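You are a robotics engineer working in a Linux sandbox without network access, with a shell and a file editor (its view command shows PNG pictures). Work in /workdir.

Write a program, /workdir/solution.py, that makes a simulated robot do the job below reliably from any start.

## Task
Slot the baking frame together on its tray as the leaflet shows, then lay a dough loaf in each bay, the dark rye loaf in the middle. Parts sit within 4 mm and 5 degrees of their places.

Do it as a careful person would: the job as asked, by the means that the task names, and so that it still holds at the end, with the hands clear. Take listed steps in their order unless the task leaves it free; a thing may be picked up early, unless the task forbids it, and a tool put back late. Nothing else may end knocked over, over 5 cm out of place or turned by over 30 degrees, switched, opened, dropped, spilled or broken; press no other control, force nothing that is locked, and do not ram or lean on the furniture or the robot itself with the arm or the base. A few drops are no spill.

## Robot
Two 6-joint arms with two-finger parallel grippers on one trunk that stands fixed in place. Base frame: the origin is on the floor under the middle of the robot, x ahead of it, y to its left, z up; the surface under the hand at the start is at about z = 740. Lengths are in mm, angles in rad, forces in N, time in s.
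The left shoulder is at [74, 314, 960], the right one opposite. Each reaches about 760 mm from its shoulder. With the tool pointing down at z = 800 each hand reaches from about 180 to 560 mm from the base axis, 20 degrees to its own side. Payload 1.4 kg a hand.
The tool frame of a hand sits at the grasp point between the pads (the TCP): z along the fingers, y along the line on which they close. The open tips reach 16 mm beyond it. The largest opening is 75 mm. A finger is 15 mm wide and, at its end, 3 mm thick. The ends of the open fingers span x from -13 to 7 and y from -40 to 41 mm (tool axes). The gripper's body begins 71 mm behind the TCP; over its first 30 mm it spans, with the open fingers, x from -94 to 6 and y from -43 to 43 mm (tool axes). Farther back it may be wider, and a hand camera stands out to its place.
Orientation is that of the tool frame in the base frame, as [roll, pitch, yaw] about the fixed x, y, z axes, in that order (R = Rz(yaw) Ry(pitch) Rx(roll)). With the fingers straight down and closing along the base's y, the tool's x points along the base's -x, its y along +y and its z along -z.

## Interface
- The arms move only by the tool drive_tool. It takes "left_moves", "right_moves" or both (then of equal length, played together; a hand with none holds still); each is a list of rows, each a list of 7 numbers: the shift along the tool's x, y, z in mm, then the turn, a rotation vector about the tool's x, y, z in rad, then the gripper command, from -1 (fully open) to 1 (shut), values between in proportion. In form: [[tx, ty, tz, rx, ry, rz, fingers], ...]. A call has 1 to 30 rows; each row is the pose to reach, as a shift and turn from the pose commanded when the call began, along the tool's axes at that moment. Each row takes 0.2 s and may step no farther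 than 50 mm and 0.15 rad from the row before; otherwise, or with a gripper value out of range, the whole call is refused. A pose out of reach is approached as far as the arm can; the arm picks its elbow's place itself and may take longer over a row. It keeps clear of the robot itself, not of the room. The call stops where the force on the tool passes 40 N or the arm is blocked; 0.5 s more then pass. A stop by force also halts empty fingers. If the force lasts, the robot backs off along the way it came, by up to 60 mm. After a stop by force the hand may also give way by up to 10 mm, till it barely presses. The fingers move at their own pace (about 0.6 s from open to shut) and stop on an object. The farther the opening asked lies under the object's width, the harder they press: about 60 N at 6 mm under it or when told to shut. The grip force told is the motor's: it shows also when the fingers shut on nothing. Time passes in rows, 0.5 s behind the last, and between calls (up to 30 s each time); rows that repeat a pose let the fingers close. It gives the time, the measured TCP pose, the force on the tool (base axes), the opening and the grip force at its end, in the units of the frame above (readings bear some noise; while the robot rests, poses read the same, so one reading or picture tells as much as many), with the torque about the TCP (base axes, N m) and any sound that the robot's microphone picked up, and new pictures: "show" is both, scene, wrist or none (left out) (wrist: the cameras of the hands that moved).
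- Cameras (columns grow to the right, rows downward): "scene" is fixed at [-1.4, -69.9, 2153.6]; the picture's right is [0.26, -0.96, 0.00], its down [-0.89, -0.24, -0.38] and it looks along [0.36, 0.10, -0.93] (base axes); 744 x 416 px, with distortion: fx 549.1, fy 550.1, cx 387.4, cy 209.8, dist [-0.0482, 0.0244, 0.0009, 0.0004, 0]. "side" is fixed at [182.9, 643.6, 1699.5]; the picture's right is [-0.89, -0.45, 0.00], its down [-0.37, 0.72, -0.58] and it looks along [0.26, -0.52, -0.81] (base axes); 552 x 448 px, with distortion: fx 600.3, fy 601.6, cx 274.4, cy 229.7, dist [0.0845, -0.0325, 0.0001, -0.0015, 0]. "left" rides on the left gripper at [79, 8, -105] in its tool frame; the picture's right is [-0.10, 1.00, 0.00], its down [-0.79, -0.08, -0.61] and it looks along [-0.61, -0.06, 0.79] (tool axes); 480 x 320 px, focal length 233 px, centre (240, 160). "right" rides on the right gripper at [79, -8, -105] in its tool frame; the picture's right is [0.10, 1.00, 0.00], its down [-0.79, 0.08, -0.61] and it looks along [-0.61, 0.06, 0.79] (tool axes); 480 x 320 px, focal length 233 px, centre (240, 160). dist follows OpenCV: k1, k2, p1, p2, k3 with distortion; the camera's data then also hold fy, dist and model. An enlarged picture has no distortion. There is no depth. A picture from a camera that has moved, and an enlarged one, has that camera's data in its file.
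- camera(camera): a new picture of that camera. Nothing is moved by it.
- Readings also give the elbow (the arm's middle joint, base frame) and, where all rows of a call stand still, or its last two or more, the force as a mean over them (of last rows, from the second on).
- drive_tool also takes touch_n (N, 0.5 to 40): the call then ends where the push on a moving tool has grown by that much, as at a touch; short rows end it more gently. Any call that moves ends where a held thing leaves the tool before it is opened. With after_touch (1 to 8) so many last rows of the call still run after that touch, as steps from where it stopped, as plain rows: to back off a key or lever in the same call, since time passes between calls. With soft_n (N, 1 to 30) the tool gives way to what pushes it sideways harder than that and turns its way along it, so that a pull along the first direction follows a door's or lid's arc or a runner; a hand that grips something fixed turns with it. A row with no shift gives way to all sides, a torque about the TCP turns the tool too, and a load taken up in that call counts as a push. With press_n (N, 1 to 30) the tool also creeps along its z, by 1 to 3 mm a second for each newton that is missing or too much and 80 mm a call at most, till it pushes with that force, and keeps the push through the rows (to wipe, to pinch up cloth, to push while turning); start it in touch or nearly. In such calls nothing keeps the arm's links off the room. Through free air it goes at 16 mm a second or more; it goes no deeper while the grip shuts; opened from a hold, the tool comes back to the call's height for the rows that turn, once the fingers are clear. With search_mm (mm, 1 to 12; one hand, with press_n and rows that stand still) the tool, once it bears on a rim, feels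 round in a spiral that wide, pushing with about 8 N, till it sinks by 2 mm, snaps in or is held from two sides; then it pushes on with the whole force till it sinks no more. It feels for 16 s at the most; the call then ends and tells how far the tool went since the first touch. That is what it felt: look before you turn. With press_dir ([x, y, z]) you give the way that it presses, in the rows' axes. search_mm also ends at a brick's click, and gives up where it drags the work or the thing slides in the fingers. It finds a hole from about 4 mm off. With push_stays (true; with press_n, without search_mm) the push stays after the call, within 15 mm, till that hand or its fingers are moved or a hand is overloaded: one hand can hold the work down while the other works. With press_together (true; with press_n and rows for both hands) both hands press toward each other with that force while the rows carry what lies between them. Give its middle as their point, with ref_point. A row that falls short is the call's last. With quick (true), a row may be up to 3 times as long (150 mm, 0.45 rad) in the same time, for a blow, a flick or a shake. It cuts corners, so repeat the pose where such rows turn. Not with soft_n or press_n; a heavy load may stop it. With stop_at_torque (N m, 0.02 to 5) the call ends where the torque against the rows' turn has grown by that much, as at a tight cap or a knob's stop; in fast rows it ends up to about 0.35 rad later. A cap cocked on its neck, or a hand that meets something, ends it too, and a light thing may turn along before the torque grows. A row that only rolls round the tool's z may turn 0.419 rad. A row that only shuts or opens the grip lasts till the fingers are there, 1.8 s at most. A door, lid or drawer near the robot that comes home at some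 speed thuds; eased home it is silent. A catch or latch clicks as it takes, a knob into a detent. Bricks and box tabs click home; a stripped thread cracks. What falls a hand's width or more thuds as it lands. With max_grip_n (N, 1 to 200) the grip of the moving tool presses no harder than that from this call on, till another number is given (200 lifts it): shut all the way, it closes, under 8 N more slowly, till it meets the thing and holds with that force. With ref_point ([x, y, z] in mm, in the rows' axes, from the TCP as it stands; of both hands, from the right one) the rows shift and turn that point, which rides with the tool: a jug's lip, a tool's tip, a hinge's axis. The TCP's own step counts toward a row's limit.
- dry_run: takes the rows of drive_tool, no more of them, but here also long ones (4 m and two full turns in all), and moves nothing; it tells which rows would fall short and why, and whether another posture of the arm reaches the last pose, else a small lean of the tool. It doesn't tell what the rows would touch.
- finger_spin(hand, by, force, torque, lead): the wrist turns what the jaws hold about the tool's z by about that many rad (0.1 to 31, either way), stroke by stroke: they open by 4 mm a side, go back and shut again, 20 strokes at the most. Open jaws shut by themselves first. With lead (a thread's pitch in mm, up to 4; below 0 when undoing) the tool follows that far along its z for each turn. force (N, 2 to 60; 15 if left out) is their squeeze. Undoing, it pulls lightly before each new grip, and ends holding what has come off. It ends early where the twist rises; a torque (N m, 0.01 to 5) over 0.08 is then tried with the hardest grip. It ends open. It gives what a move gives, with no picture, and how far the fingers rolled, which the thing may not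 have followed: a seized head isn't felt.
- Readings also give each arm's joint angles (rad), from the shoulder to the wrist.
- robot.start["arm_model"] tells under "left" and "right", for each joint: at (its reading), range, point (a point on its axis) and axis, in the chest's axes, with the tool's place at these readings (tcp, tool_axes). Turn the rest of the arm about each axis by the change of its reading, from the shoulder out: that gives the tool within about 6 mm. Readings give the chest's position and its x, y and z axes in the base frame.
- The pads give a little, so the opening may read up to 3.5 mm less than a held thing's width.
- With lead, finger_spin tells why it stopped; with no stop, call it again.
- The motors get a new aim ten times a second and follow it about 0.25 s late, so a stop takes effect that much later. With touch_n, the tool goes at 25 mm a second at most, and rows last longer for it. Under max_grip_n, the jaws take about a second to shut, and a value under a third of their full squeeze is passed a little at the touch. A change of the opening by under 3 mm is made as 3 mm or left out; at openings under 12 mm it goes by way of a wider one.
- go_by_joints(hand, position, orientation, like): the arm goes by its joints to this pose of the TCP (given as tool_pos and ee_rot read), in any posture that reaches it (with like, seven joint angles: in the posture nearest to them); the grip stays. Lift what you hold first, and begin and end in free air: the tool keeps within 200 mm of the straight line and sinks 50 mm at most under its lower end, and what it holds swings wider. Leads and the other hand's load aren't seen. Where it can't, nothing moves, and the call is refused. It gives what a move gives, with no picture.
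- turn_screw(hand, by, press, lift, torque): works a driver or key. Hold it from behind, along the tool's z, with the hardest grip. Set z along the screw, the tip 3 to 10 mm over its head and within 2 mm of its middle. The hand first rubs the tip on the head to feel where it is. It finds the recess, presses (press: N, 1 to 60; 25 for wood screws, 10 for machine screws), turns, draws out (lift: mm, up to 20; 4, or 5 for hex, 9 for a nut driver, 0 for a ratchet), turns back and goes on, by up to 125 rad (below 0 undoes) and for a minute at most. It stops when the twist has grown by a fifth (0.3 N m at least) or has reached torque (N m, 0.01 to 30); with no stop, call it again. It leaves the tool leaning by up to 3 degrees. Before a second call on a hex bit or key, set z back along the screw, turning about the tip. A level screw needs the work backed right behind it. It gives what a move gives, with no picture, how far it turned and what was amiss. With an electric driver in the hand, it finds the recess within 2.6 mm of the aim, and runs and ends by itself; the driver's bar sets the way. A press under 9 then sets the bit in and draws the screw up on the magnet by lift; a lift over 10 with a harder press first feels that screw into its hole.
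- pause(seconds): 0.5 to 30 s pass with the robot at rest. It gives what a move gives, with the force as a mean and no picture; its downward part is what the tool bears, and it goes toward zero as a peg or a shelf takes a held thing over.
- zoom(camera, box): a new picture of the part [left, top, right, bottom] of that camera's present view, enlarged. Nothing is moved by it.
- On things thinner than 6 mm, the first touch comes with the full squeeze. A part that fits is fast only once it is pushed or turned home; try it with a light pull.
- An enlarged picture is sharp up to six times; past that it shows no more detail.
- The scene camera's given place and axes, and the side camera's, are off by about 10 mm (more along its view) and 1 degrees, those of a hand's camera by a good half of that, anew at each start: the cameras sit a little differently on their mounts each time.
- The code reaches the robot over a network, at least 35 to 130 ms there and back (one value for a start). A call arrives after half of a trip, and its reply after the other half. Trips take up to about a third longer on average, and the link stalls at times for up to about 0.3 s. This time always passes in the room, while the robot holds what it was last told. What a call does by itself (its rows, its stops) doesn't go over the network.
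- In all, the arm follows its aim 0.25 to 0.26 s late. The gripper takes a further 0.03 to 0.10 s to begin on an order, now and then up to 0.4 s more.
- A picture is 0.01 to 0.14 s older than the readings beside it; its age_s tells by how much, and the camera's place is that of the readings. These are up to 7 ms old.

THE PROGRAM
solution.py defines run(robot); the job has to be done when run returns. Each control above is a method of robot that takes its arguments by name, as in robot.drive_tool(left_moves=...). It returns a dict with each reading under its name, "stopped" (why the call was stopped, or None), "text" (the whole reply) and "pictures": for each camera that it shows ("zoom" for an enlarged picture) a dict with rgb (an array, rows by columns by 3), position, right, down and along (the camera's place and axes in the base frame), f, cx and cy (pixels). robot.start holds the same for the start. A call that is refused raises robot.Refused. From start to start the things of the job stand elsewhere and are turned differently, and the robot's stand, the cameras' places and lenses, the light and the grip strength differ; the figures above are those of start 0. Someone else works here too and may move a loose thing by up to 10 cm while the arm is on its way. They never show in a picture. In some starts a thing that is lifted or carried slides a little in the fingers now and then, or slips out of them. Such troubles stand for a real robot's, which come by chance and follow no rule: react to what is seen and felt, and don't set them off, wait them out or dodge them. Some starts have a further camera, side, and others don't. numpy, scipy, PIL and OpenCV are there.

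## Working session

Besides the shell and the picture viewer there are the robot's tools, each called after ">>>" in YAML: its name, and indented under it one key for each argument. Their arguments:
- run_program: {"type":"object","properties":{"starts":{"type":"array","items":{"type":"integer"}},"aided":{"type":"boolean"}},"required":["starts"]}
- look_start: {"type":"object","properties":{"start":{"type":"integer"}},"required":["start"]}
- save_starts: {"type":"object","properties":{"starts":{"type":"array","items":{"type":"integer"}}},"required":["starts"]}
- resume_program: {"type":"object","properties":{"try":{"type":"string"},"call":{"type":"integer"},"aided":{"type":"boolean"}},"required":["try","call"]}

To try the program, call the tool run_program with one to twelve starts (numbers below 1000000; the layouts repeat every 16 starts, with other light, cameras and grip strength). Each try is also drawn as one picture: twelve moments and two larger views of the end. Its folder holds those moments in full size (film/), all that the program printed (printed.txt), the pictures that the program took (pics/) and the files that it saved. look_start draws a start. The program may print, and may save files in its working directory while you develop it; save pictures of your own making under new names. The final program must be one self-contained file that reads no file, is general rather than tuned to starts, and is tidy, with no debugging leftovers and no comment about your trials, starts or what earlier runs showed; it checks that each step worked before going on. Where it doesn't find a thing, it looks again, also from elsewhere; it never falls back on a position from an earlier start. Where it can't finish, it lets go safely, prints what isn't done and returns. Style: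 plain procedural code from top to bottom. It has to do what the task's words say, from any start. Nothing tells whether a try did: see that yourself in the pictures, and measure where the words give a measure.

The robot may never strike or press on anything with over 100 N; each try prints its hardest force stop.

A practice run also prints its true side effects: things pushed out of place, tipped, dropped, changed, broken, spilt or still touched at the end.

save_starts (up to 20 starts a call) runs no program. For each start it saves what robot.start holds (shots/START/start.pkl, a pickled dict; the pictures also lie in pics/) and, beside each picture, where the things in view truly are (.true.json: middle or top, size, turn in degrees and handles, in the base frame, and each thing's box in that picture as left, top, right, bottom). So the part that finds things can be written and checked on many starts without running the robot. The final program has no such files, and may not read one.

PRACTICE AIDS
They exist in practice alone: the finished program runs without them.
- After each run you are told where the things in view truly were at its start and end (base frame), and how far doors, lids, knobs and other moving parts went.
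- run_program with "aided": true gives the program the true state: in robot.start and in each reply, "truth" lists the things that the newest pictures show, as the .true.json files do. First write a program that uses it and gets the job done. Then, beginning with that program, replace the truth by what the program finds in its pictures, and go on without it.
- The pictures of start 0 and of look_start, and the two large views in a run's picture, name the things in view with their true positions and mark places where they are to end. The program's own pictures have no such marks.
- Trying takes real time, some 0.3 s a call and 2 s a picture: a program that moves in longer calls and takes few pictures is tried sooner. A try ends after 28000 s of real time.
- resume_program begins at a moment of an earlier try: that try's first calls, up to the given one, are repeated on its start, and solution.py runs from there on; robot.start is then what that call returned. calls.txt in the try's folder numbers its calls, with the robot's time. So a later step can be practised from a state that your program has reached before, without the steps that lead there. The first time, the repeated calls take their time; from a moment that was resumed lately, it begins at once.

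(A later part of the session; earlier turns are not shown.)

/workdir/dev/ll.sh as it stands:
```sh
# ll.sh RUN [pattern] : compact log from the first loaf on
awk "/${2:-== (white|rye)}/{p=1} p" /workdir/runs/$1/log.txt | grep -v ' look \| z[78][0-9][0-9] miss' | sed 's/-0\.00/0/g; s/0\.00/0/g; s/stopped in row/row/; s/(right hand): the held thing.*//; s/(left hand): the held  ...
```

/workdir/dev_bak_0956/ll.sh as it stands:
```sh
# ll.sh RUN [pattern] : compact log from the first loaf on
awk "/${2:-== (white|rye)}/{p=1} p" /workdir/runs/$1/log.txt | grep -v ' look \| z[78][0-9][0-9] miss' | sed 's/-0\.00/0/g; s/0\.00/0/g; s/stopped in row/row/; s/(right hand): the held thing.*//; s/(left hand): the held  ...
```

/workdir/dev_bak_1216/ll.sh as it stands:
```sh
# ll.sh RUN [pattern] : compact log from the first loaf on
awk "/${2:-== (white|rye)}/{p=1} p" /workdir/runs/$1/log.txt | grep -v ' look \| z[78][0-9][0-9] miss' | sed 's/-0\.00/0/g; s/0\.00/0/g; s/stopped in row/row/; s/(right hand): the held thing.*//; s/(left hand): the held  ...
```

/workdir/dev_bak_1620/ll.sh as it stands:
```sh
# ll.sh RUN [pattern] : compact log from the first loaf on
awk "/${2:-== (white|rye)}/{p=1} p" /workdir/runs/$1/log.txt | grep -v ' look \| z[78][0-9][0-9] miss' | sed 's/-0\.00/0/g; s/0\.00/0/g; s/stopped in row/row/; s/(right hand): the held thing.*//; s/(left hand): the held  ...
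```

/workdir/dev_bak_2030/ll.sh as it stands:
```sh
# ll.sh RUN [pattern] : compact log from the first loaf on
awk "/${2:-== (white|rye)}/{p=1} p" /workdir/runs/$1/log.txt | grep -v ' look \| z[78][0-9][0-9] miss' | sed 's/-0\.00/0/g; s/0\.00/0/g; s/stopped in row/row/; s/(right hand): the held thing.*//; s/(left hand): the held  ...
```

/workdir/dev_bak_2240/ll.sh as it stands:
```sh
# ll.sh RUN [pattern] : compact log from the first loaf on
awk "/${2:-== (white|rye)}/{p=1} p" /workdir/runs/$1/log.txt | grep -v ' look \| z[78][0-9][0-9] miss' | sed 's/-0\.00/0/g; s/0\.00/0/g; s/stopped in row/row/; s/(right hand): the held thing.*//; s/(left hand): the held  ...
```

>>> run_program:
  starts: [411,427,443,429,416,418,420,423,424,425,426,428]
  aided: true

```text
start 411: the program ran to its end; ended at 862 s after 436 calls; force stops 0; side effects: none; picture: runs/083_start411/film.png
truly, at the start (base frame, mm): frame baking tray middle [307.0, -78.0, 748.0], turned -93.0 degrees; long frame side middle [473.0, -95.0, 767.0], turned -81.0 degrees; long frame side middle [543.0, -47.0, 767.0], turned -89.0 degrees; frame cross board middle [304.0, 168.0, 767.0], turned 15.0 degrees; frame cross board middle [365.0, 231.0, 767.0], turned -9.0 degrees; frame cross board middle [341.0, 297.0, 767.0], turned -2.0 degrees; frame cross board middle [279.0, 385.0, 767.0], turned 37.0 degrees; rye dough loaf middle [162.0, -447.0, 759.0], turned 2.0 degrees; white dough loaf middle [309.0, -290.0, 766.0], turned -174.0 degrees; white dough loaf middle [447.0, -437.0, 771.0], turned 55.0 degrees; floured loaf board middle [344.0, -388.0, 746.0], turned -83.0 degrees; baking frame leaflet middle [699.0, 18.0, 873.0], turned -83.0 degrees
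truly, at the end (base frame, mm): frame baking tray middle [307.0, -78.0, 748.0], turned -93.0 degrees; long frame side middle [371.0, -81.0, 771.0], turned -93.0 degrees; long frame side middle [244.0, -74.0, 771.0], turned -93.0 degrees; frame cross board middle [300.0, -209.0, 771.0], turned -3.0 degrees; frame cross board middle [310.0, -34.0, 772.0], turned -3.0 degrees; frame cross board middle [305.0, -122.0, 771.0], turned -3.0 degrees; frame cross board middle [315.0, 53.0, 772.0], turned -3.0 degrees; rye dough loaf middle [307.0, -79.0, 763.0], turned -5.0 degrees; white dough loaf middle [313.0, 10.0, 763.0], turned 176.0 degrees; white dough loaf middle [303.0, -166.0, 763.0], turned -4.0 degrees; floured loaf board middle [341.0, -388.0, 746.0], turned -83.0 degrees
The frame is together and the loaves are in their bays.
calls 436 real 740

start 427: the program ran to its end; ended at 780 s after 516 calls; force stops 0; side effects: none; picture: runs/083_start427/film.png
truly, at the start (base frame, mm): frame baking tray middle [307.0, -78.0, 748.0], turned -93.0 degrees; long frame side middle [473.0, -95.0, 767.0], turned -81.0 degrees; long frame side middle [543.0, -47.0, 767.0], turned -89.0 degrees; frame cross board middle [304.0, 168.0, 767.0], turned 15.0 degrees; frame cross board middle [365.0, 231.0, 767.0], turned -9.0 degrees; frame cross board middle [341.0, 297.0, 767.0], turned -2.0 degrees; frame cross board middle [279.0, 385.0, 767.0], turned 37.0 degrees; rye dough loaf middle [162.0, -447.0, 759.0], turned 2.0 degrees; white dough loaf middle [309.0, -290.0, 766.0], turned -174.0 degrees; white dough loaf middle [447.0, -437.0, 771.0], turned 55.0 degrees; floured loaf board middle [344.0, -388.0, 746.0], turned -83.0 degrees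; baking frame leaflet middle [699.0, 18.0, 873.0], turned -83.0 degrees
truly, at the end (base frame, mm): frame baking tray middle [307.0, -78.0, 748.0], turned -93.0 degrees; long frame side middle [370.0, -81.0, 771.0], turned -93.0 degrees; long frame side middle [243.0, -74.0, 771.0], turned -93.0 degrees; frame cross board middle [299.0, -209.0, 772.0], turned -3.0 degrees; frame cross board middle [309.0, -34.0, 771.0], turned -3.0 degrees; frame cross board middle [304.0, -121.0, 771.0], turned -3.0 degrees; frame cross board middle [314.0, 54.0, 771.0], turned -3.0 degrees; rye dough loaf middle [308.0, -79.0, 763.0], turned -3.0 degrees; white dough loaf middle [303.0, -165.0, 763.0], turned 177.0 degrees; white dough loaf middle [311.0, 10.0, 763.0], turned -3.0 degrees; floured loaf board middle [344.0, -388.0, 746.0], turned -83.0 degrees
The frame is together and the loaves are in their bays.
calls 516 real 833

start 443: the program ran to its end; ended at 871 s after 547 calls; force stops 0; side effects: none; picture: runs/083_start443/film.png
truly, at the start (base frame, mm): frame baking tray middle [307.0, -78.0, 748.0], turned -93.0 degrees; long frame side middle [473.0, -95.0, 767.0], turned -81.0 degrees; long frame side middle [543.0, -47.0, 767.0], turned -89.0 degrees; frame cross board middle [304.0, 168.0, 767.0], turned 15.0 degrees; frame cross board middle [365.0, 231.0, 767.0], turned -9.0 degrees; frame cross board middle [341.0, 297.0, 767.0], turned -2.0 degrees; frame cross board middle [279.0, 385.0, 767.0], turned 37.0 degrees; rye dough loaf middle [162.0, -447.0, 759.0], turned 2.0 degrees; white dough loaf middle [309.0, -290.0, 766.0], turned -174.0 degrees; white dough loaf middle [447.0, -437.0, 771.0], turned 55.0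 degrees; floured loaf board middle [344.0, -388.0, 746.0], turned -83.0 degrees; baking frame leaflet middle [699.0, 18.0, 873.0], turned -83.0 degrees
truly, at the end (base frame, mm): frame baking tray middle [307.0, -78.0, 748.0], turned -93.0 degrees; long frame side middle [371.0, -81.0, 771.0], turned -93.0 degrees; long frame side middle [244.0, -75.0, 771.0], turned -93.0 degrees; frame cross board middle [300.0, -210.0, 771.0], turned -3.0 degrees; frame cross board middle [309.0, -34.0, 772.0], turned -3.0 degrees; frame cross board middle [305.0, -121.0, 772.0], turned -3.0 degrees; frame cross board middle [314.0, 54.0, 771.0], turned -3.0 degrees; rye dough loaf middle [306.0, -78.0, 763.0], turned 177.0 degrees; white dough loaf middle [312.0, 8.0, 763.0], turned 178.0 degrees; white dough loaf middle [302.0, -166.0, 763.0], turned -1.0 degrees; floured loaf board middle [342.0, -388.0, 746.0], turned -83.0 degrees
The frame is together and the loaves are in their bays.
calls 547 real 893

start 429: the program ran to its end; ended at 1186 s after 692 calls; force stops 0; side effects: none; picture: runs/083_start429/film.png
truly, at the start (base frame, mm): frame baking tray middle [314.0, -106.0, 748.0], turned -87.0 degrees; long frame side middle [473.0, -70.0, 767.0], turned -97.0 degrees; long frame side middle [580.0, -114.0, 767.0], turned -80.0 degrees; frame cross board middle [348.0, 122.0, 767.0], turned -9.0 degrees; frame cross board middle [401.0, 187.0, 767.0], turned -7.0 degrees; frame cross board middle [436.0, 245.0, 767.0], turned -1.0 degrees; frame cross board middle [364.0, 318.0, 767.0], turned -19.0 degrees; rye dough loaf middle [259.0, -450.0, 766.0], turned -11.0 degrees; white dough loaf middle [222.0, -350.0, 759.0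], turned -87.0 degrees; white dough loaf middle [526.0, -432.0, 771.0], turned 142.0 degrees; floured loaf board middle [435.0, -460.0, 746.0], turned -109.0 degrees
truly, at the end (base frame, mm): frame baking tray middle [314.0, -106.0, 748.0], turned -87.0 degrees; long frame side middle [377.0, -103.0, 771.0], turned -87.0 degrees; long frame side middle [250.0, -109.0, 771.0], turned -87.0 degrees; frame cross board middle [321.0, -237.0, 772.0], turned 3.0 degrees; frame cross board middle [311.0, -62.0, 771.0], turned 3.0 degrees; frame cross board middle [316.0, -150.0, 772.0], turned 3.0 degrees; frame cross board middle [307.0, 26.0, 771.0], turned 3.0 degrees; rye dough loaf middle [314.0, -106.0, 763.0], turned 3.0 degrees; white dough loaf middle [318.0, -194.0, 763.0], turned 3.0 degrees; white dough loaf middle [309.0, -18.0, 763.0], turned -177.0 degrees; floured loaf board middle [435.0, -460.0, 746.0], turned -109.0 degrees
The frame is together and the loaves are in their bays.
calls 692 real 1117

start 416: the program ran to its end; ended at 793 s after 469 calls; force stops 0; side effects: none; picture: runs/083_start416/film.png
truly, at the start (base frame, mm): frame baking tray middle [451.0, 9.0, 748.0], turned -95.0 degrees; long frame side middle [605.0, 34.0, 767.0], turned -92.0 degrees; long frame side middle [651.0, 73.0, 767.0], turned -88.0 degrees; frame cross board middle [465.0, 236.0, 767.0], turned 2.0 degrees; frame cross board middle [426.0, 304.0, 767.0], turned 0.0 degrees; frame cross board middle [476.0, 346.0, 767.0], turned 4.0 degrees; frame cross board middle [486.0, 422.0, 767.0], turned 18.0 degrees; rye dough loaf middle [386.0, -242.0, 771.0], turned -83.0 degrees; white dough loaf middle [543.0, -290.0,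 771.0], turned 139.0 degrees; white dough loaf middle [703.0, -278.0, 759.0], turned 150.0 degrees; floured loaf board middle [515.0, -283.0, 746.0], turned -86.0 degrees
truly, at the end (base frame, mm): frame baking tray middle [451.0, 9.0, 748.0], turned -95.0 degrees; long frame side middle [515.0, 2.0, 771.0], turned -95.0 degrees; long frame side middle [389.0, 14.0, 771.0], turned -95.0 degrees; frame cross board middle [449.0, -36.0, 771.0], turned -5.0 degrees; frame cross board middle [440.0, -123.0, 771.0], turned -5.0 degrees; frame cross board middle [456.0, 51.0, 771.0], turned -5.0 degrees; frame cross board middle [464.0, 140.0, 771.0], turned -5.0 degrees; rye dough loaf middle [452.0, 8.0, 763.0], turned -6.0 degrees; white dough loaf middle [460.0, 95.0, 763.0], turned 174.0 degrees; white dough loaf middle [443.0, -80.0, 763.0], turned 174.0 degrees
The frame is together and the loaves are in their bays.
calls 469 real 802

start 418: the program ran to its end; ended at 851 s after 530 calls; force stops 0; side effects: none; picture: runs/083_start418/film.png
truly, at the start (base frame, mm): frame baking tray middle [434.0, 6.0, 748.0], turned -87.0 degrees; long frame side middle [586.0, -40.0, 767.0], turned -96.0 degrees; long frame side middle [665.0, -44.0, 767.0], turned -77.0 degrees; frame cross board middle [525.0, 231.0, 767.0], turned -11.0 degrees; frame cross board middle [493.0, 283.0, 767.0], turned 6.0 degrees; frame cross board middle [489.0, 346.0, 767.0], turned -7.0 degrees; frame cross board middle [490.0, 427.0, 767.0], turned -22.0 degrees; rye dough loaf middle [411.0, -290.0, 771.0], turned 58.0 degrees; white dough loaf middle [530.0, -312.0, 771.0], turned -92.0 degrees; white dough loaf middle [712.0, -313.0, 759.0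], turned 133.0 degrees; floured loaf board middle [530.0, -312.0, 746.0], turned -87.0 degrees
truly, at the end (base frame, mm): frame baking tray middle [434.0, 6.0, 748.0], turned -87.0 degrees; long frame side middle [497.0, 9.0, 771.0], turned -87.0 degrees; long frame side middle [370.0, 4.0, 771.0], turned -87.0 degrees; frame cross board middle [427.0, 138.0, 772.0], turned 2.0 degrees; frame cross board middle [436.0, -38.0, 771.0], turned 2.0 degrees; frame cross board middle [440.0, -126.0, 771.0], turned 2.0 degrees; frame cross board middle [432.0, 50.0, 771.0], turned 2.0 degrees; rye dough loaf middle [434.0, 7.0, 763.0], turned 2.0 degrees; white dough loaf middle [428.0, 93.0, 763.0], turned -178.0 degrees; white dough loaf middle [438.0, -81.0, 763.0], turned -178.0 degrees
The frame is together and the loaves are in their bays.
calls 530 real 855

start 420: the program ran to its end; ended at 2218 s after 752 calls; force stops 0; side effects: none; picture: runs/083_start420/film.png
truly, at the start (base frame, mm): frame baking tray middle [310.0, -40.0, 748.0], turned 86.0 degrees; long frame side middle [450.0, 12.0, 767.0], turned -92.0 degrees; long frame side middle [488.0, 128.0, 767.0], turned -89.0 degrees; frame cross board middle [250.0, 223.0, 767.0], turned 7.0 degrees; frame cross board middle [350.0, 295.0, 767.0], turned 0.0 degrees; frame cross board middle [372.0, 331.0, 767.0], turned 2.0 degrees; frame cross board middle [419.0, 402.0, 767.0], turned -20.0 degrees; rye dough loaf middle [249.0, -459.0, 766.0], turned 13.0 degrees; white dough loaf middle [354.0, -340.0, 771.0], turned -85.0 degrees; white dough loaf middle [466.0, -346.0, 771.0], turned 139.0 degrees; floured loaf board middle [354.0, -340.0, 746.0], turned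 -80.0 degrees; baking frame leaflet middle [640.0, 24.0, 873.0], turned -87.0 degrees
truly, at the end (base frame, mm): frame baking tray middle [310.0, -40.0, 748.0], turned 86.0 degrees; long frame side middle [375.0, -47.0, 771.0], turned -94.0 degrees; long frame side middle [248.0, -40.0, 771.0], turned -94.0 degrees; frame cross board middle [250.0, 223.0, 767.0], turned 7.0 degrees; frame cross board middle [308.0, -88.0, 771.0], turned -3.0 degrees; frame cross board middle [314.0, 1.0, 772.0], turned -3.0 degrees; frame cross board middle [302.0, -175.0, 771.0], turned 177.0 degrees; rye dough loaf middle [249.0, -459.0, 766.0], turned 13.0 degrees; white dough loaf middle [354.0, -340.0, 771.0], turned -85.0 degrees; white dough loaf middle [466.0, -346.0, 771.0], turned 139.0 degrees; floured loaf board middle [354.0, -340.0, 746.0], turned -80.0 degrees
Not in place: the long side +64 mm from the tray's middle; the cross board -132 mm from the tray's middle; the cross board -44 mm from the tray's middle; the cross board +132 mm from the tray's middle; the white loaf +88 mm from the tray's middle; the rye loaf +0 mm from the tray's middle; the white loaf -88 mm from the tray's middle.
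calls 752 real 2027

start 423: the program ran to its end; ended at 683 s after 430 calls; force stops 0; side effects: none; picture: runs/083_start423/film.png
truly, at the start (base frame, mm): frame baking tray middle [373.0, -34.0, 748.0], turned 99.0 degrees; long frame side middle [548.0, -29.0, 767.0], turned -89.0 degrees; long frame side middle [592.0, 8.0, 767.0], turned -90.0 degrees; frame cross board middle [472.0, 167.0, 767.0], turned 0.0 degrees; frame cross board middle [504.0, 218.0, 767.0], turned -1.0 degrees; frame cross board middle [455.0, 285.0, 767.0], turned 3.0 degrees; frame cross board middle [408.0, 352.0, 767.0], turned -21.0 degrees; rye dough loaf middle [313.0, -433.0, 765.0], turned -123.0 degrees; white dough loaf middle [486.0, -382.0, 771.0], turned -95.0 degrees; white dough loaf middle [582.0, -447.0, 771.0], turned -79.0 degrees; floured loaf board middle [486.0, -382.0, 746.0], turned -90.0 degrees
truly, at the end (base frame, mm): frame baking tray middle [373.0, -34.0, 748.0], turned 99.0 degrees; long frame side middle [436.0, -24.0, 771.0], turned -82.0 degrees; long frame side middle [310.0, -42.0, 771.0], turned -82.0 degrees; frame cross board middle [392.0, -164.0, 772.0], turned 8.0 degrees; frame cross board middle [366.0, 10.0, 772.0], turned 8.0 degrees; frame cross board middle [379.0, -77.0, 771.0], turned 8.0 degrees; frame cross board middle [354.0, 97.0, 772.0], turned 8.0 degrees; rye dough loaf middle [373.0, -37.0, 763.0], turned -172.0 degrees; white dough loaf middle [359.0, 52.0, 763.0], turned -173.0 degrees; white dough loaf middle [387.0, -120.0, 763.0], turned 8.0 degrees; floured loaf board middle [486.0, -382.0, 746.0], turned -90.0 degrees
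The frame is together and the loaves are in their bays.
calls 430 real 697

start 424: the program ran to its end; ended at 676 s after 418 calls; force stops 0; side effects: none; picture: runs/083_start424/film.png
truly, at the start (base frame, mm): frame baking tray middle [410.0, 50.0, 748.0], turned -90.0 degrees; long frame side middle [549.0, 40.0, 767.0], turned -89.0 degrees; long frame side middle [584.0, 86.0, 767.0], turned -91.0 degrees; frame cross board middle [386.0, 294.0, 767.0], turned 2.0 degrees; frame cross board middle [495.0, 340.0, 767.0], turned 3.0 degrees; frame cross board middle [413.0, 379.0, 767.0], turned 0.0 degrees; frame cross board middle [356.0, 475.0, 767.0], turned 10.0 degrees; rye dough loaf middle [258.0, -139.0, 759.0], turned 81.0 degrees; white dough loaf middle [470.0, -231.0, 771.0], turned 62.0 degrees; white dough loaf middle [576.0, -321.0, 771.0], turned 127.0 degrees; floured loaf board middle [461.0, -301.0, 746.0], turned -95.0 degrees
truly, at the end (base frame, mm): frame baking tray middle [410.0, 50.0, 748.0], turned -90.0 degrees; long frame side middle [472.0, 51.0, 771.0], turned -90.0 degrees; long frame side middle [345.0, 51.0, 771.0], turned -90.0 degrees; frame cross board middle [409.0, 8.0, 771.0], turned 0.0 degrees; frame cross board middle [409.0, 95.0, 771.0], turned 0.0 degrees; frame cross board middle [409.0, -81.0, 771.0], turned 0.0 degrees; frame cross board middle [409.0, 183.0, 772.0], turned 0.0 degrees; rye dough loaf middle [410.0, 51.0, 763.0], turned 180.0 degrees; white dough loaf middle [411.0, 138.0, 763.0], turned 1.0 degrees; white dough loaf middle [410.0, -37.0, 763.0], turned -180.0 degrees; floured loaf board middle [461.0, -301.0, 746.0], turned -95.0 degrees
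The frame is together and the loaves are in their bays.
calls 418 real 672

start 425: the program ran to its end; ended at 834 s after 542 calls; force stops 0; side effects: none; picture: runs/083_start425/film.png
truly, at the start (base frame, mm): frame baking tray middle [492.0, 57.0, 748.0], turned -101.0 degrees; long frame side middle [659.0, 72.0, 767.0], turned -90.0 degrees; long frame side middle [704.0, 70.0, 767.0], turned -92.0 degrees; frame cross board middle [480.0, 270.0, 767.0], turned 0.0 degrees; frame cross board middle [557.0, 329.0, 767.0], turned -13.0 degrees; frame cross board middle [550.0, 382.0, 767.0], turned 3.0 degrees; frame cross board middle [470.0, 432.0, 767.0], turned 9.0 degrees; rye dough loaf middle [433.0, -232.0, 771.0], turned -126.0 degrees; white dough loaf middle [661.0, -195.0, 771.0], turned 7.0 degrees; white dough loaf middle [680.0, -320.0, 771.0], turned 17.0 degrees; floured loaf board middle [558.0, -260.0, 746.0], turned -98.0 degrees
truly, at the end (base frame, mm): frame baking tray middle [492.0, 57.0, 748.0], turned -101.0 degrees; long frame side middle [554.0, 45.0, 771.0], turned -101.0 degrees; long frame side middle [429.0, 69.0, 771.0], turned -101.0 degrees; frame cross board middle [483.0, 13.0, 771.0], turned -11.0 degrees; frame cross board middle [466.0, -73.0, 771.0], turned -11.0 degrees; frame cross board middle [516.0, 186.0, 771.0], turned -11.0 degrees; frame cross board middle [500.0, 100.0, 771.0], turned -11.0 degrees; rye dough loaf middle [492.0, 56.0, 763.0], turned 168.0 degrees; white dough loaf middle [508.0, 142.0, 763.0], turned -11.0 degrees; white dough loaf middle [475.0, -28.0, 763.0], turned -11.0 degrees
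The frame is together and the loaves are in their bays.
calls 542 real 825

start 426: the program ran to its end; ended at 666 s after 419 calls; force stops 0; side effects: none; picture: runs/083_start426/film.png
truly, at the start (base frame, mm): frame baking tray middle [369.0, -30.0, 748.0], turned -88.0 degrees; long frame side middle [499.0, -71.0, 767.0], turned -90.0 degrees; long frame side middle [539.0, -8.0, 767.0], turned -86.0 degrees; frame cross board middle [426.0, 176.0, 767.0], turned -1.0 degrees; frame cross board middle [383.0, 236.0, 767.0], turned -2.0 degrees; frame cross board middle [316.0, 285.0, 767.0], turned 2.0 degrees; frame cross board middle [398.0, 368.0, 767.0], turned 19.0 degrees; rye dough loaf middle [286.0, -309.0, 771.0], turned 141.0 degrees; white dough loaf middle [419.0, -330.0, 771.0], turned 13.0 degrees; white dough loaf middle [482.0, -445.0, 771.0], turned 102.0 degrees; floured loaf board middle [398.0, -379.0, 746.0], turned -88.0 degrees; baking frame leaflet middle [713.0, -117.0, 873.0], turned -103.0 degrees
truly, at the end (base frame, mm): frame baking tray middle [369.0, -30.0, 748.0], turned -88.0 degrees; long frame side middle [432.0, -26.0, 771.0], turned -88.0 degrees; long frame side middle [305.0, -30.0, 771.0], turned -88.0 degrees; frame cross board middle [372.0, -160.0, 771.0], turned 2.0 degrees; frame cross board middle [367.0, 16.0, 772.0], turned 2.0 degrees; frame cross board middle [370.0, -72.0, 771.0], turned 2.0 degrees; frame cross board middle [365.0, 104.0, 771.0], turned 2.0 degrees; rye dough loaf middle [369.0, -29.0, 763.0], turned -178.0 degrees; white dough loaf middle [366.0, 59.0, 763.0], turned 3.0 degrees; white dough loaf middle [372.0, -116.0, 763.0], turned -177.0 degrees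; floured loaf board middle [398.0, -379.0, 746.0], turned -88.0 degrees
The frame is together and the loaves are in their bays.
calls 419 real 682

start 428: the program ran to its end; ended at 783 s after 496 calls; force stops 0; side effects: none; picture: runs/083_start428/film.png
truly, at the start (base frame, mm): frame baking tray middle [478.0, -84.0, 748.0], turned -97.0 degrees; long frame side middle [646.0, -115.0, 767.0], turned -95.0 degrees; long frame side middle [690.0, -92.0, 767.0], turned -90.0 degrees; frame cross board middle [544.0, 129.0, 767.0], turned -2.0 degrees; frame cross board middle [565.0, 177.0, 767.0], turned 2.0 degrees; frame cross board middle [604.0, 248.0, 767.0], turned -5.0 degrees; frame cross board middle [513.0, 339.0, 767.0], turned 25.0 degrees; rye dough loaf middle [392.0, -478.0, 765.0], turned -80.0 degrees; white dough loaf middle [456.0, -342.0, 771.0], turned -77.0 degrees; white dough loaf middle [694.0, -362.0, 767.0], turned -107.0 degrees; floured loaf board middle [541.0, -398.0, 746.0], turned -84.0 degrees
truly, at the end (base frame, mm): frame baking tray middle [478.0, -84.0, 748.0], turned -97.0 degrees; long frame side middle [540.0, -92.0, 771.0], turned -97.0 degrees; long frame side middle [414.0, -76.0, 771.0], turned -97.0 degrees; frame cross board middle [461.0, -215.0, 771.0], turned -7.0 degrees; frame cross board middle [483.0, -41.0, 772.0], turned -7.0 degrees; frame cross board middle [472.0, -128.0, 771.0], turned -7.0 degrees; frame cross board middle [493.0, 47.0, 771.0], turned -7.0 degrees; rye dough loaf middle [477.0, -82.0, 763.0], turned -7.0 degrees; white dough loaf middle [487.0, 1.0, 763.0], turned -7.0 degrees; white dough loaf middle [468.0, -172.0, 763.0], turned 174.0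 degrees; floured loaf board middle [541.0, -397.0, 746.0], turned -84.0 degrees
The frame is together and the loaves are in their bays.
calls 496 real 772
```

```bash
cd /workdir; sh dev/ll.sh 083_start420 . 330 | tail -30
```

```text
 found long 0.6 0.9 (473.9 150.3 740.0) yaw 90.9; found cross 0.7 0.7 (407.2 421.2 740.0) yaw 160.9; found white 0.4 0.7 (462.6 -339.8 744.9) yaw 136.9 tilt -2.6 0.2; found cross 0.3 0.9 (361.6 347.3 740.0) yaw 2.5; found cross 0.4 0.9 (339.6 311.1 740.0) yaw 0.2; found tray 0.5 0.9 (301.3 -25.2 740.0) yaw 86 tilt -0 -0.0; found
c65   long -63.5 L0(u-0 t8); gm 1.3; in hand [0.9 0.1 -0.5 | -0.3 -0.4 0.2] w11.8 f50.3; left at [0.5 1.6 -0 | 0 0 0.2];
c104   long -63.5 R0(u-0 t-0); gm 0.9; in hand [-2.5 0.1 1.3 | 0 0.9 -0.0] w11.8 f50.4; left at [-1.6 -0.7 0 | 0 0 0.0];
c136   long 63.5 L0(u-0 t-0); gm 1.8; in hand [0.9 -0.1 -0.8 | -0.3 0.1 0.1] w11.8 f49.8; left at [-0.7 -0.4 0 | 0 0 -0.1];
c205   cross -132 L11(u5 t-16); gm 1.3; in hand [-2 0.2 6.3 | -0.3 0.8 0.1] w11.6 f50.1; dipped [1.1 -0.1 2.9 | 0.1 -0.2 0.1]; seated [-0.1 0.1 4.1 | 0.2 -0.1 -0.0]; left at [0 -0.1 0 | 0 0 0.2];
c279   cross -44 L0(u20 t-0); gm 0.7; in hand [0 -0.2 0.7 | 0.2 0.4 0.2] w11.6 f49.3; dipped [-0 -0.6 2.1 | 0.5 0 -0.2]; stray tray 41/67 -> 47/68 [1.8 -0 0 | 0 0 0.0]; seated [-0.1 -0.6 0.6 | 0.1 0 0.0]; left at [0.1 0.8 0 | 0 0 0.2];
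c347   cross 44 L0(u20 t-0); gm 0.7; in hand [0.4 -0.2 1.5 | 0.2 -0 0.2] w11.6 f49.8; dipped [0 0.6 -1.1 | 0.6 0.3 -0.1]; seated [-0.5 0 -0.3 | 0.2 0.2 0.1]; left at [0.5 -0.1 -0 | 0 0 0.2]; found cross 0.5 0.6 (686.9 94.6 747.5) yaw 63.7 tilt -5.6 -56.5; examined cross 137/314 (591.2 51.8 814.2) yaw 114.5 tilt 33.2 -43.6; exami
```

View /workdir/runs/083_start420/film.png

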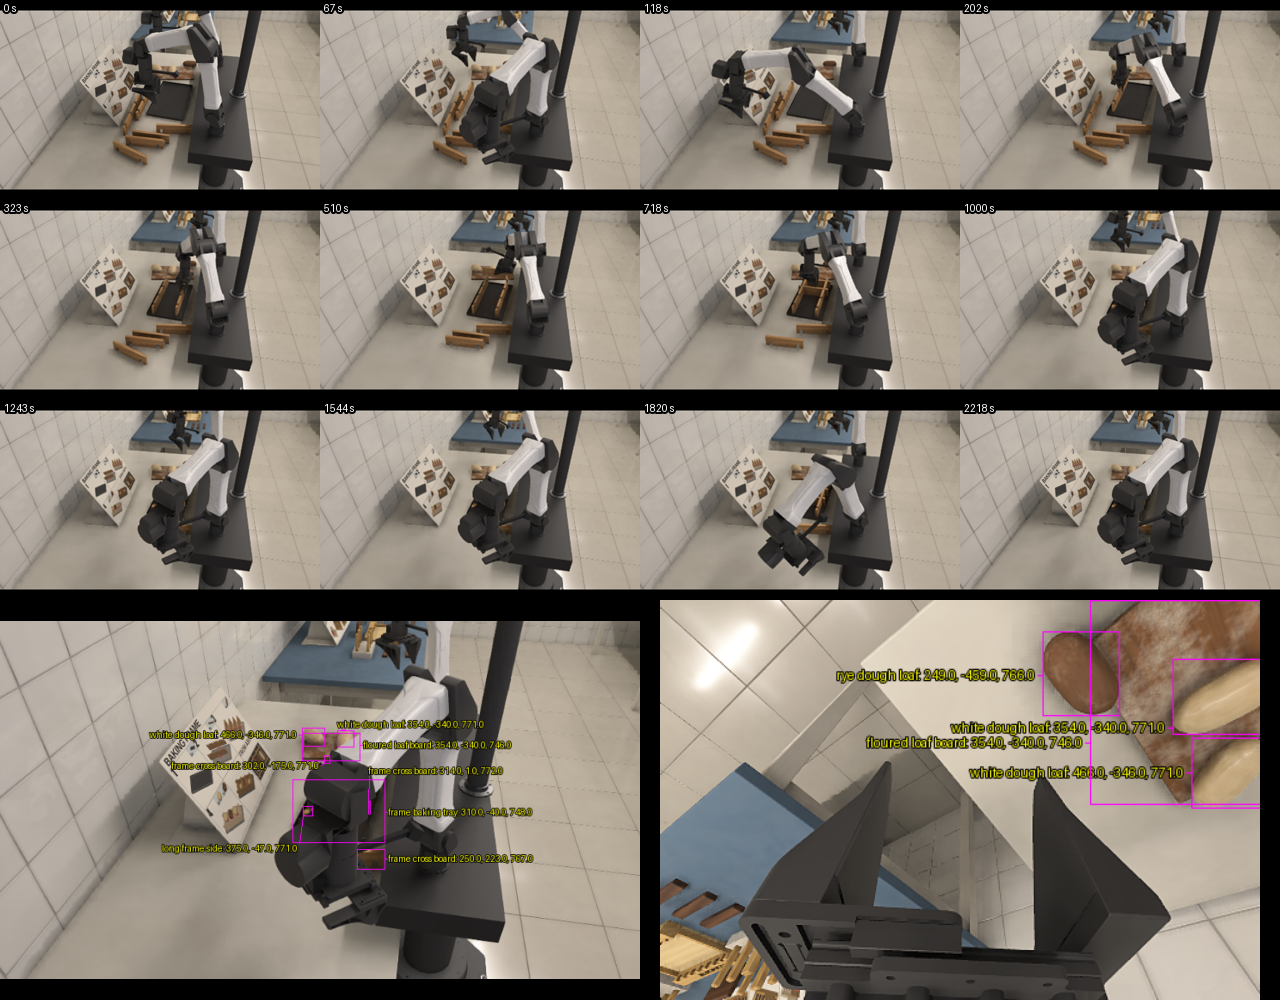

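```bash
cd /workdir && wc -l dev/p*.py && cat dev/p4.py
```

```text
   220 dev/p1.py
   251 dev/p2.py
   183 dev/p3.py
   278 dev/p4.py
   486 dev/p5.py
   293 dev/p6.py
   745 dev/p7.py
    12 dev/pc.py
  2468 total


# ---------------------------------------------------------------- arm motion

def raised(T, height):
    return frame(UP * height) @ T


def backed(tool, height):
    """The tool drawn back along its fingers till it is that much higher."""
    return tool @ frame(UP * height / min(tool[2, 2], -0.5))


def tool_pose(x, y, z, heading, tilt=0.0, lean=0.0):
    """The tool pointing down, its camera behind; tilt swings the tips ahead, lean to the left."""
    return frame((x, y, z), turn(UP * heading) @ turn((lean, 0, 0)) @ turn((0, -tilt, 0)) @ TOOL_DOWN)


def take_readings(arm, reply):
    angles = read_angles(arm, reply)
    arm["error_cov"][TOOL_ERROR, TOOL_ERROR] += spread(0.4, 0.08) * min(1, 0.1 + 3 * abs(angles - arm["angles"]).max())
    arm["way"] = np.where(abs(angles - arm["angles"]) > 0.002, np.sign(angles - arm["angles"]), arm["way"])
    arm.update(angles=angles, width=reply[arm["hand"] + "_grip_width"])
    arm["squeeze"] = reply[arm["hand"] + "_grip_force"]  #DEV
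    expect_tool(arm)
    NOTE(arm, reply)  #DEV


def anchor(world, arm):
    """If the arm's command isn't known, commands the pose that it has, so that the next rows start from there."""
    if arm["anchored"]:
        return
    T = links(arm, arm["angles"])[0]
    try:
        reply = world["robot"].go_by_joints(hand=arm["hand"], position=T[:3, 3].tolist(),
                                            orientation=Rotation.from_matrix(T[:3, :3]).as_euler("xyz").tolist(),
                                            like=np.insert(arm["angles"] * arm["signs"] + SQUARE, 2, 0).tolist())
    except world["robot"].Refused:
        return
    arm.update(command=arm["angles"], anchored=True)
    take_readings(arm, reply)


def drive(world, arm, moves, **options):
    """One call of drive_tool. Tells whether it ran to its end; if not, both arms forget their commands."""
    reply = world["robot"].drive_tool(**{arm["hand"] + "_moves": moves}, **options)
    take_readings(arm, reply)
    if reply["stopped"]: SAY("STOPPED " + reply["stopped"][:75])  #DEV
    if "out of reach" in reply["text"]: SAY("SHORT " + reply["text"].split("out of reach")[1][36:].split("\n")[0])  #DEV
    trailing = abs(arm["command"] - arm["angles"]).max()
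    if not reply["stopped"] and "out of reach" not in reply["text"] and trailing < 0.12:
        return True
    for halted in world["arms"]:
        take_readings(halted, reply)
        halted.update(command=halted["angles"], anchored=False)
    return False


def tool_row(step, opening):
    return [*map(float, step), float(1 - 2 * opening / OPEN)]


def send(world, arm, commands):
    """Drives through a list of joint commands. Tells whether the arm went through all of them."""
    rows = [arm["command"]]
    for command in commands:
        step = step_between(links(arm, rows[-1])[0], links(arm, command)[0])
        count = 1 + int(max(np.linalg.norm(step[:3]) / 40, np.linalg.norm(step[3:]) / 0.12))
        rows += list(np.linspace(rows[-1], command, count + 1)[1:])
    for first in range(1, len(rows), 30):
        origin, batch = links(arm, arm["command"])[0], rows[first:first + 30]
        steps = [step_between(origin, links(arm, command)[0]) for command in batch]
        arm["command"] = batch[-1]
        if not drive(world, arm, [tool_row(step, arm["opening"]) for step in steps]):
            return False
    return True


def lead(arm, angles, way):
    """The command that brings the joints, turning that way, to these angles against friction and weight."""
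    T, points, axes = links(arm, angles)
    extra = abs(joint_loads(T, points, axes)) - USUAL_LOAD
    command = angles + arm["sag"] + SAG_GROWTH * extra + way * (arm["band"] + BAND_GROWTH * extra)
    if arm["held"]:
        command -= WEIGHT[arm["held"]["kind"]] * levers(apply(T, key_points(arm).mean(0)), points, axes) / STIFFNESS
    return np.clip(command, arm["limits"][:, 0] + 0.005, arm["limits"][:, 1] - 0.005)


def follow(world, arm, path, free=True):
    """Goes through a list of joint angles. Where the way is free, it learns how far the joints trail."""
    first = last = arm["angles"]
    way, commands = np.zeros(6), []
    for angles in path:
        way = np.where(abs(angles - last) > 1e-4, np.sign(angles - last), way)
        if not commands:
            commands.append(lead(arm, last, 0.8 * way))
        commands.append(lead(arm, angles, way))
        last = angles
    done = send(world, arm, commands + commands[-1:] * 2)
    if done and free and abs(last - arm["angles"]).max() < 0.025:
        short = np.clip(last - arm["angles"], -0.01, 0.01)
        short *= np.where(abs(arm["angles"] - first) < 0.002, 0.5, 0.25)
        arm["band"] = np.clip(arm["band"] + short * way, 0.4 * DEAD_BAND, 1.8 * DEAD_BAND)
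        arm["sag"] = np.clip(arm["sag"] + short * abs(way), SAG - DEAD_BAND, SAG + DEAD_BAND)
    return done


def eased(length, pace):
    """Shares of a way of that length, row by row, with a gentle start and end."""
    t = np.linspace(0, 1, 2 + int(1.5 * length / pace))[1:]
    return t * t * (3 - 2 * t)


def nearest_angles(arm, pose):
    """Like angles_for, but a pose at the limit of the arm's reach is moved toward the shoulder or away from it."""
    angles, room = angles_for(arm, pose)
    if room > 0.04:
        return angles, room
    outward = unit((pose[:3, 3] - foot(arm)) * (1, 1, 0))
    read = pose @ inverse(true_pose(arm, angles)) @ links(arm, angles)[0]
    angles, rooms = solve_angles(arm, np.array([frame(d * outward) for d in sorted(range(-50, 51), key=abs)]) @ read)
    best = np.minimum(rooms, 0.04).argmax()
    return angles[best], rooms[best]


def slide(world, arm, pose, pace=12, free=True):
    """Moves the tool to the pose in a straight line."""
    start = true_pose(arm, arm["angles"])
    step = step_between(start, pose)
    length = max(np.linalg.norm(step[:3]), 250 * np.linalg.norm(step[3:]))
    path = [nearest_angles(arm, nudge(start, share * step))[0] for share in eased(length, pace)]
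    return follow(world, arm, path, free)


def dip(world, arm, pose):
    """Lowers the held thing's foot a little way with the elbow at rest, whose jerks would throw it off its line."""
    T, points, axes = links(arm, arm["angles"])
    point = arm["held"]["T"][:3, 3]
    rates = joint_rates(frame(apply(T, point)), points, axes) * np.outer((1, 1, 1, 20, 20, 20), (1, 1, 0, 1, 1, 1))
    shift = apply(pose, point) - apply(arm["tool"]["T"], point)
    step = np.linalg.pinv(rates)[:, :3] @ shift
    return follow(world, arm, [arm["angles"] + share * step for share in eased(np.linalg.norm(shift), 4)], free=False)


def key_points(arm, scale=1.0):
    """In the tool's axes, the corners of what it holds, scaled about its middle, or else of its fingertips."""
    if not arm["held"]:
        return box((-20, 7), (-arm["opening"] / 2, arm["opening"] / 2), (-10, 16))
    points = corners(arm["held"], arm["held"]["T"])
    return points.mean(0) + scale * (points - points.mean(0))


def aim_points(arm):
    """The points by which the tool is steered. A loaf's place matters more than its turn."""
    return key_points(arm, 0.5 if arm["held"] and is_loaf(arm["held"]) else 1.0)


def miss(arm, pose, upward=0.3):
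    """How far the aim points are from where this pose has them; upward is the weight of their height."""
    points = aim_points(arm)
    return np.linalg.norm((apply(pose, points) - apply(arm["tool"]["T"], points)) * (1, 1, upward), axis=1).max()


def settle(world, arm, pose, within, upward=0.3, tries=7, free=True):
    """Nudges joints until the readings put the tool at the pose. The big joints move in jerks, so they are spared.

    Tells whether it is near the pose; from farther off it doesn't try, as something must be in the way.
    """
    choices = np.array(list(itertools.product((0, 1), repeat=6)))[1:]
    for attempt in range(tries):
        expect_tool(arm)
        if not within * (1 + 0.12 * attempt) < miss(arm, pose, upward) < 10:
            break
        T, points, axes = links(arm, arm["angles"])
        keys = aim_points(arm)
        rates = (np.cross(axes, apply(T, keys)[:, None] - points) * (1, 1, upward)).swapaxes(1, 2).reshape(-1, 6)
        wanted = ((apply(pose, keys) - apply(arm["tool"]["T"], keys)) * (1, 1, upward)).ravel()
        steps = np.array([np.linalg.solve(A.T @ A + 900 * np.eye(6), A.T @ wanted) for A in rates * choices[:, None]])
        costs = np.sum((steps @ rates.T - wanted) ** 2, 1) + choices @ np.sum((rates * STEP_SCATTER) ** 2, 0)
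        if not follow(world, arm, [arm["angles"] + steps[costs.argmin()]], free):
            return False
    return miss(arm, pose, upward) < 10


def work_top(world):
    return max([FRAME_TOP] + [corners(t)[:, 2].max() for t in world["things"] if not t["parent"]])


def hand_points(arm, pose):
    """The corners of the hand and its load."""
    return apply(pose, np.vstack([key_points(arm), gripper_blocks(arm["width"]).reshape(-1, 3), HAND_CAMERA]))


def over_beam(arm, pose):
    """How far the hand's points lie behind the beam's front, within its ends and under its top."""
    x, y, z = apply(inverse(beam(arm)["T"]), hand_points(arm, pose)).T
    front, end, top = corners(beam(arm), np.eye(4)).max(0)
    return front - x, end - abs(y), top - z


def keep_clear(world, arm, pose):
    """The pose, moved so that the hand and its load pass over the work and round the arm's foot and the beam."""
    pose = raised(pose, max(0, work_top(world) + (48 if arm["held"] else 28) - hand_points(arm, pose)[:, 2].min()))
    outward = unit((pose[:3, 3] - foot(arm)) * (1, 1, 0))
    ahead, aside = np.array([outward, np.cross(UP, outward)]) @ (hand_points(arm, pose) - foot(arm)).T
    pose = frame(outward * max(0, ((95 - ahead) * ramp(abs(aside), 110, 50)).max())) @ pose
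    behind, within, under = over_beam(arm, pose)
    push = (behind + 22) * ramp(within, -45, -20) * ramp(under, -55, -30)
    return frame((max(0, push.max()), 0, 0)) @ pose


def leave_beam(world, arm):
    """Draws the hand and its load from under the beam, ahead or past its end. Tells whether they are out."""
    pose = arm["tool"]["T"]
    behind, within, under = over_beam(arm, pose)
    caught = (behind > -6) & (within > -6) & (under > 0)
    if not caught.any():
        return True
    ahead, aside = behind[caught].max() + 14, within[caught].max() + 14
    for x, y in [(aside / 2, aside)] * bool(aside < ahead) + [(ahead, 0)]:
        anchor(world, arm)
        if slide(world, arm, frame((x, SIDE[arm["hand"]] * y, 7)) @ pose, 5, free=False):
            return True
    return False


def rise(world, arm):
    """Lifts the hand and its load clear of the work. Tells whether it did."""
    if not leave_beam(world, arm) and arm["held"]:
        return False
    pose = arm["tool"]["T"]
    for _ in range(3):
        short = (keep_clear(world, arm, arm["tool"]["T"]) - arm["tool"]["T"])[:3, 3]
        if np.linalg.norm(short) < 9:
            return True
        pose = frame(short) @ pose
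        if not slide(world, arm, pose, free=False):
            if arm["held"]:
                return False
            pose = arm["tool"]["T"]
    return miss(arm, keep_clear(world, arm, arm["tool"]["T"]), 1) < 22


def travel(world, arm, pose, opening=None):
    """Rises and goes across to the pose, or to above it, with the fingers taking a new opening."""
    for _ in range(1 if arm["held"] else 3):
        if not rise(world, arm):
            return False
        anchor(world, arm)
        arm["opening"] = opening or arm["opening"]
        first, last = arm["angles"], nearest_angles(arm, keep_clear(world, arm, pose))[0]
        start, end = true_pose(arm, first)[:3, 3], true_pose(arm, last)[:3, 3]
        path = []
        for share in eased(max(np.linalg.norm(end - start), 250 * abs(last - first).max()), 32):
            curved = true_pose(arm, first + share * (last - first))
            straight = frame(start + share * (end - start), curved[:3, :3])
            angles, room = nearest_angles(arm, keep_clear(world, arm, straight))
            path.append(angles if room > 0 else nearest_angles(arm, keep_clear(world, arm, curved))[0])
        if follow(world, arm, path):
            return True
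    return False


def set_fingers(world, arm, *openings, **options):
    """Takes the fingers through these openings with the arm at rest."""
    moves = []
    for before, opening in zip((arm["width"],) + openings, openings):
        moves += [tool_row(np.zeros(6), opening)] * min(7, 3 + int(abs(opening - before) / 8))
    arm["opening"] = openings[-1]
    drive(world, arm, moves, **options)


def park(world, arm):
    """Takes the arm aside, out of the other arm's way and of the fixed cameras' view."""
    side = SIDE[arm["hand"]]
    pose = tool_pose(170, side * 540, TABLE + 230, side * 40 * DEG)
    if miss(arm, pose) > 40:
        travel(world, arm, pose)
```

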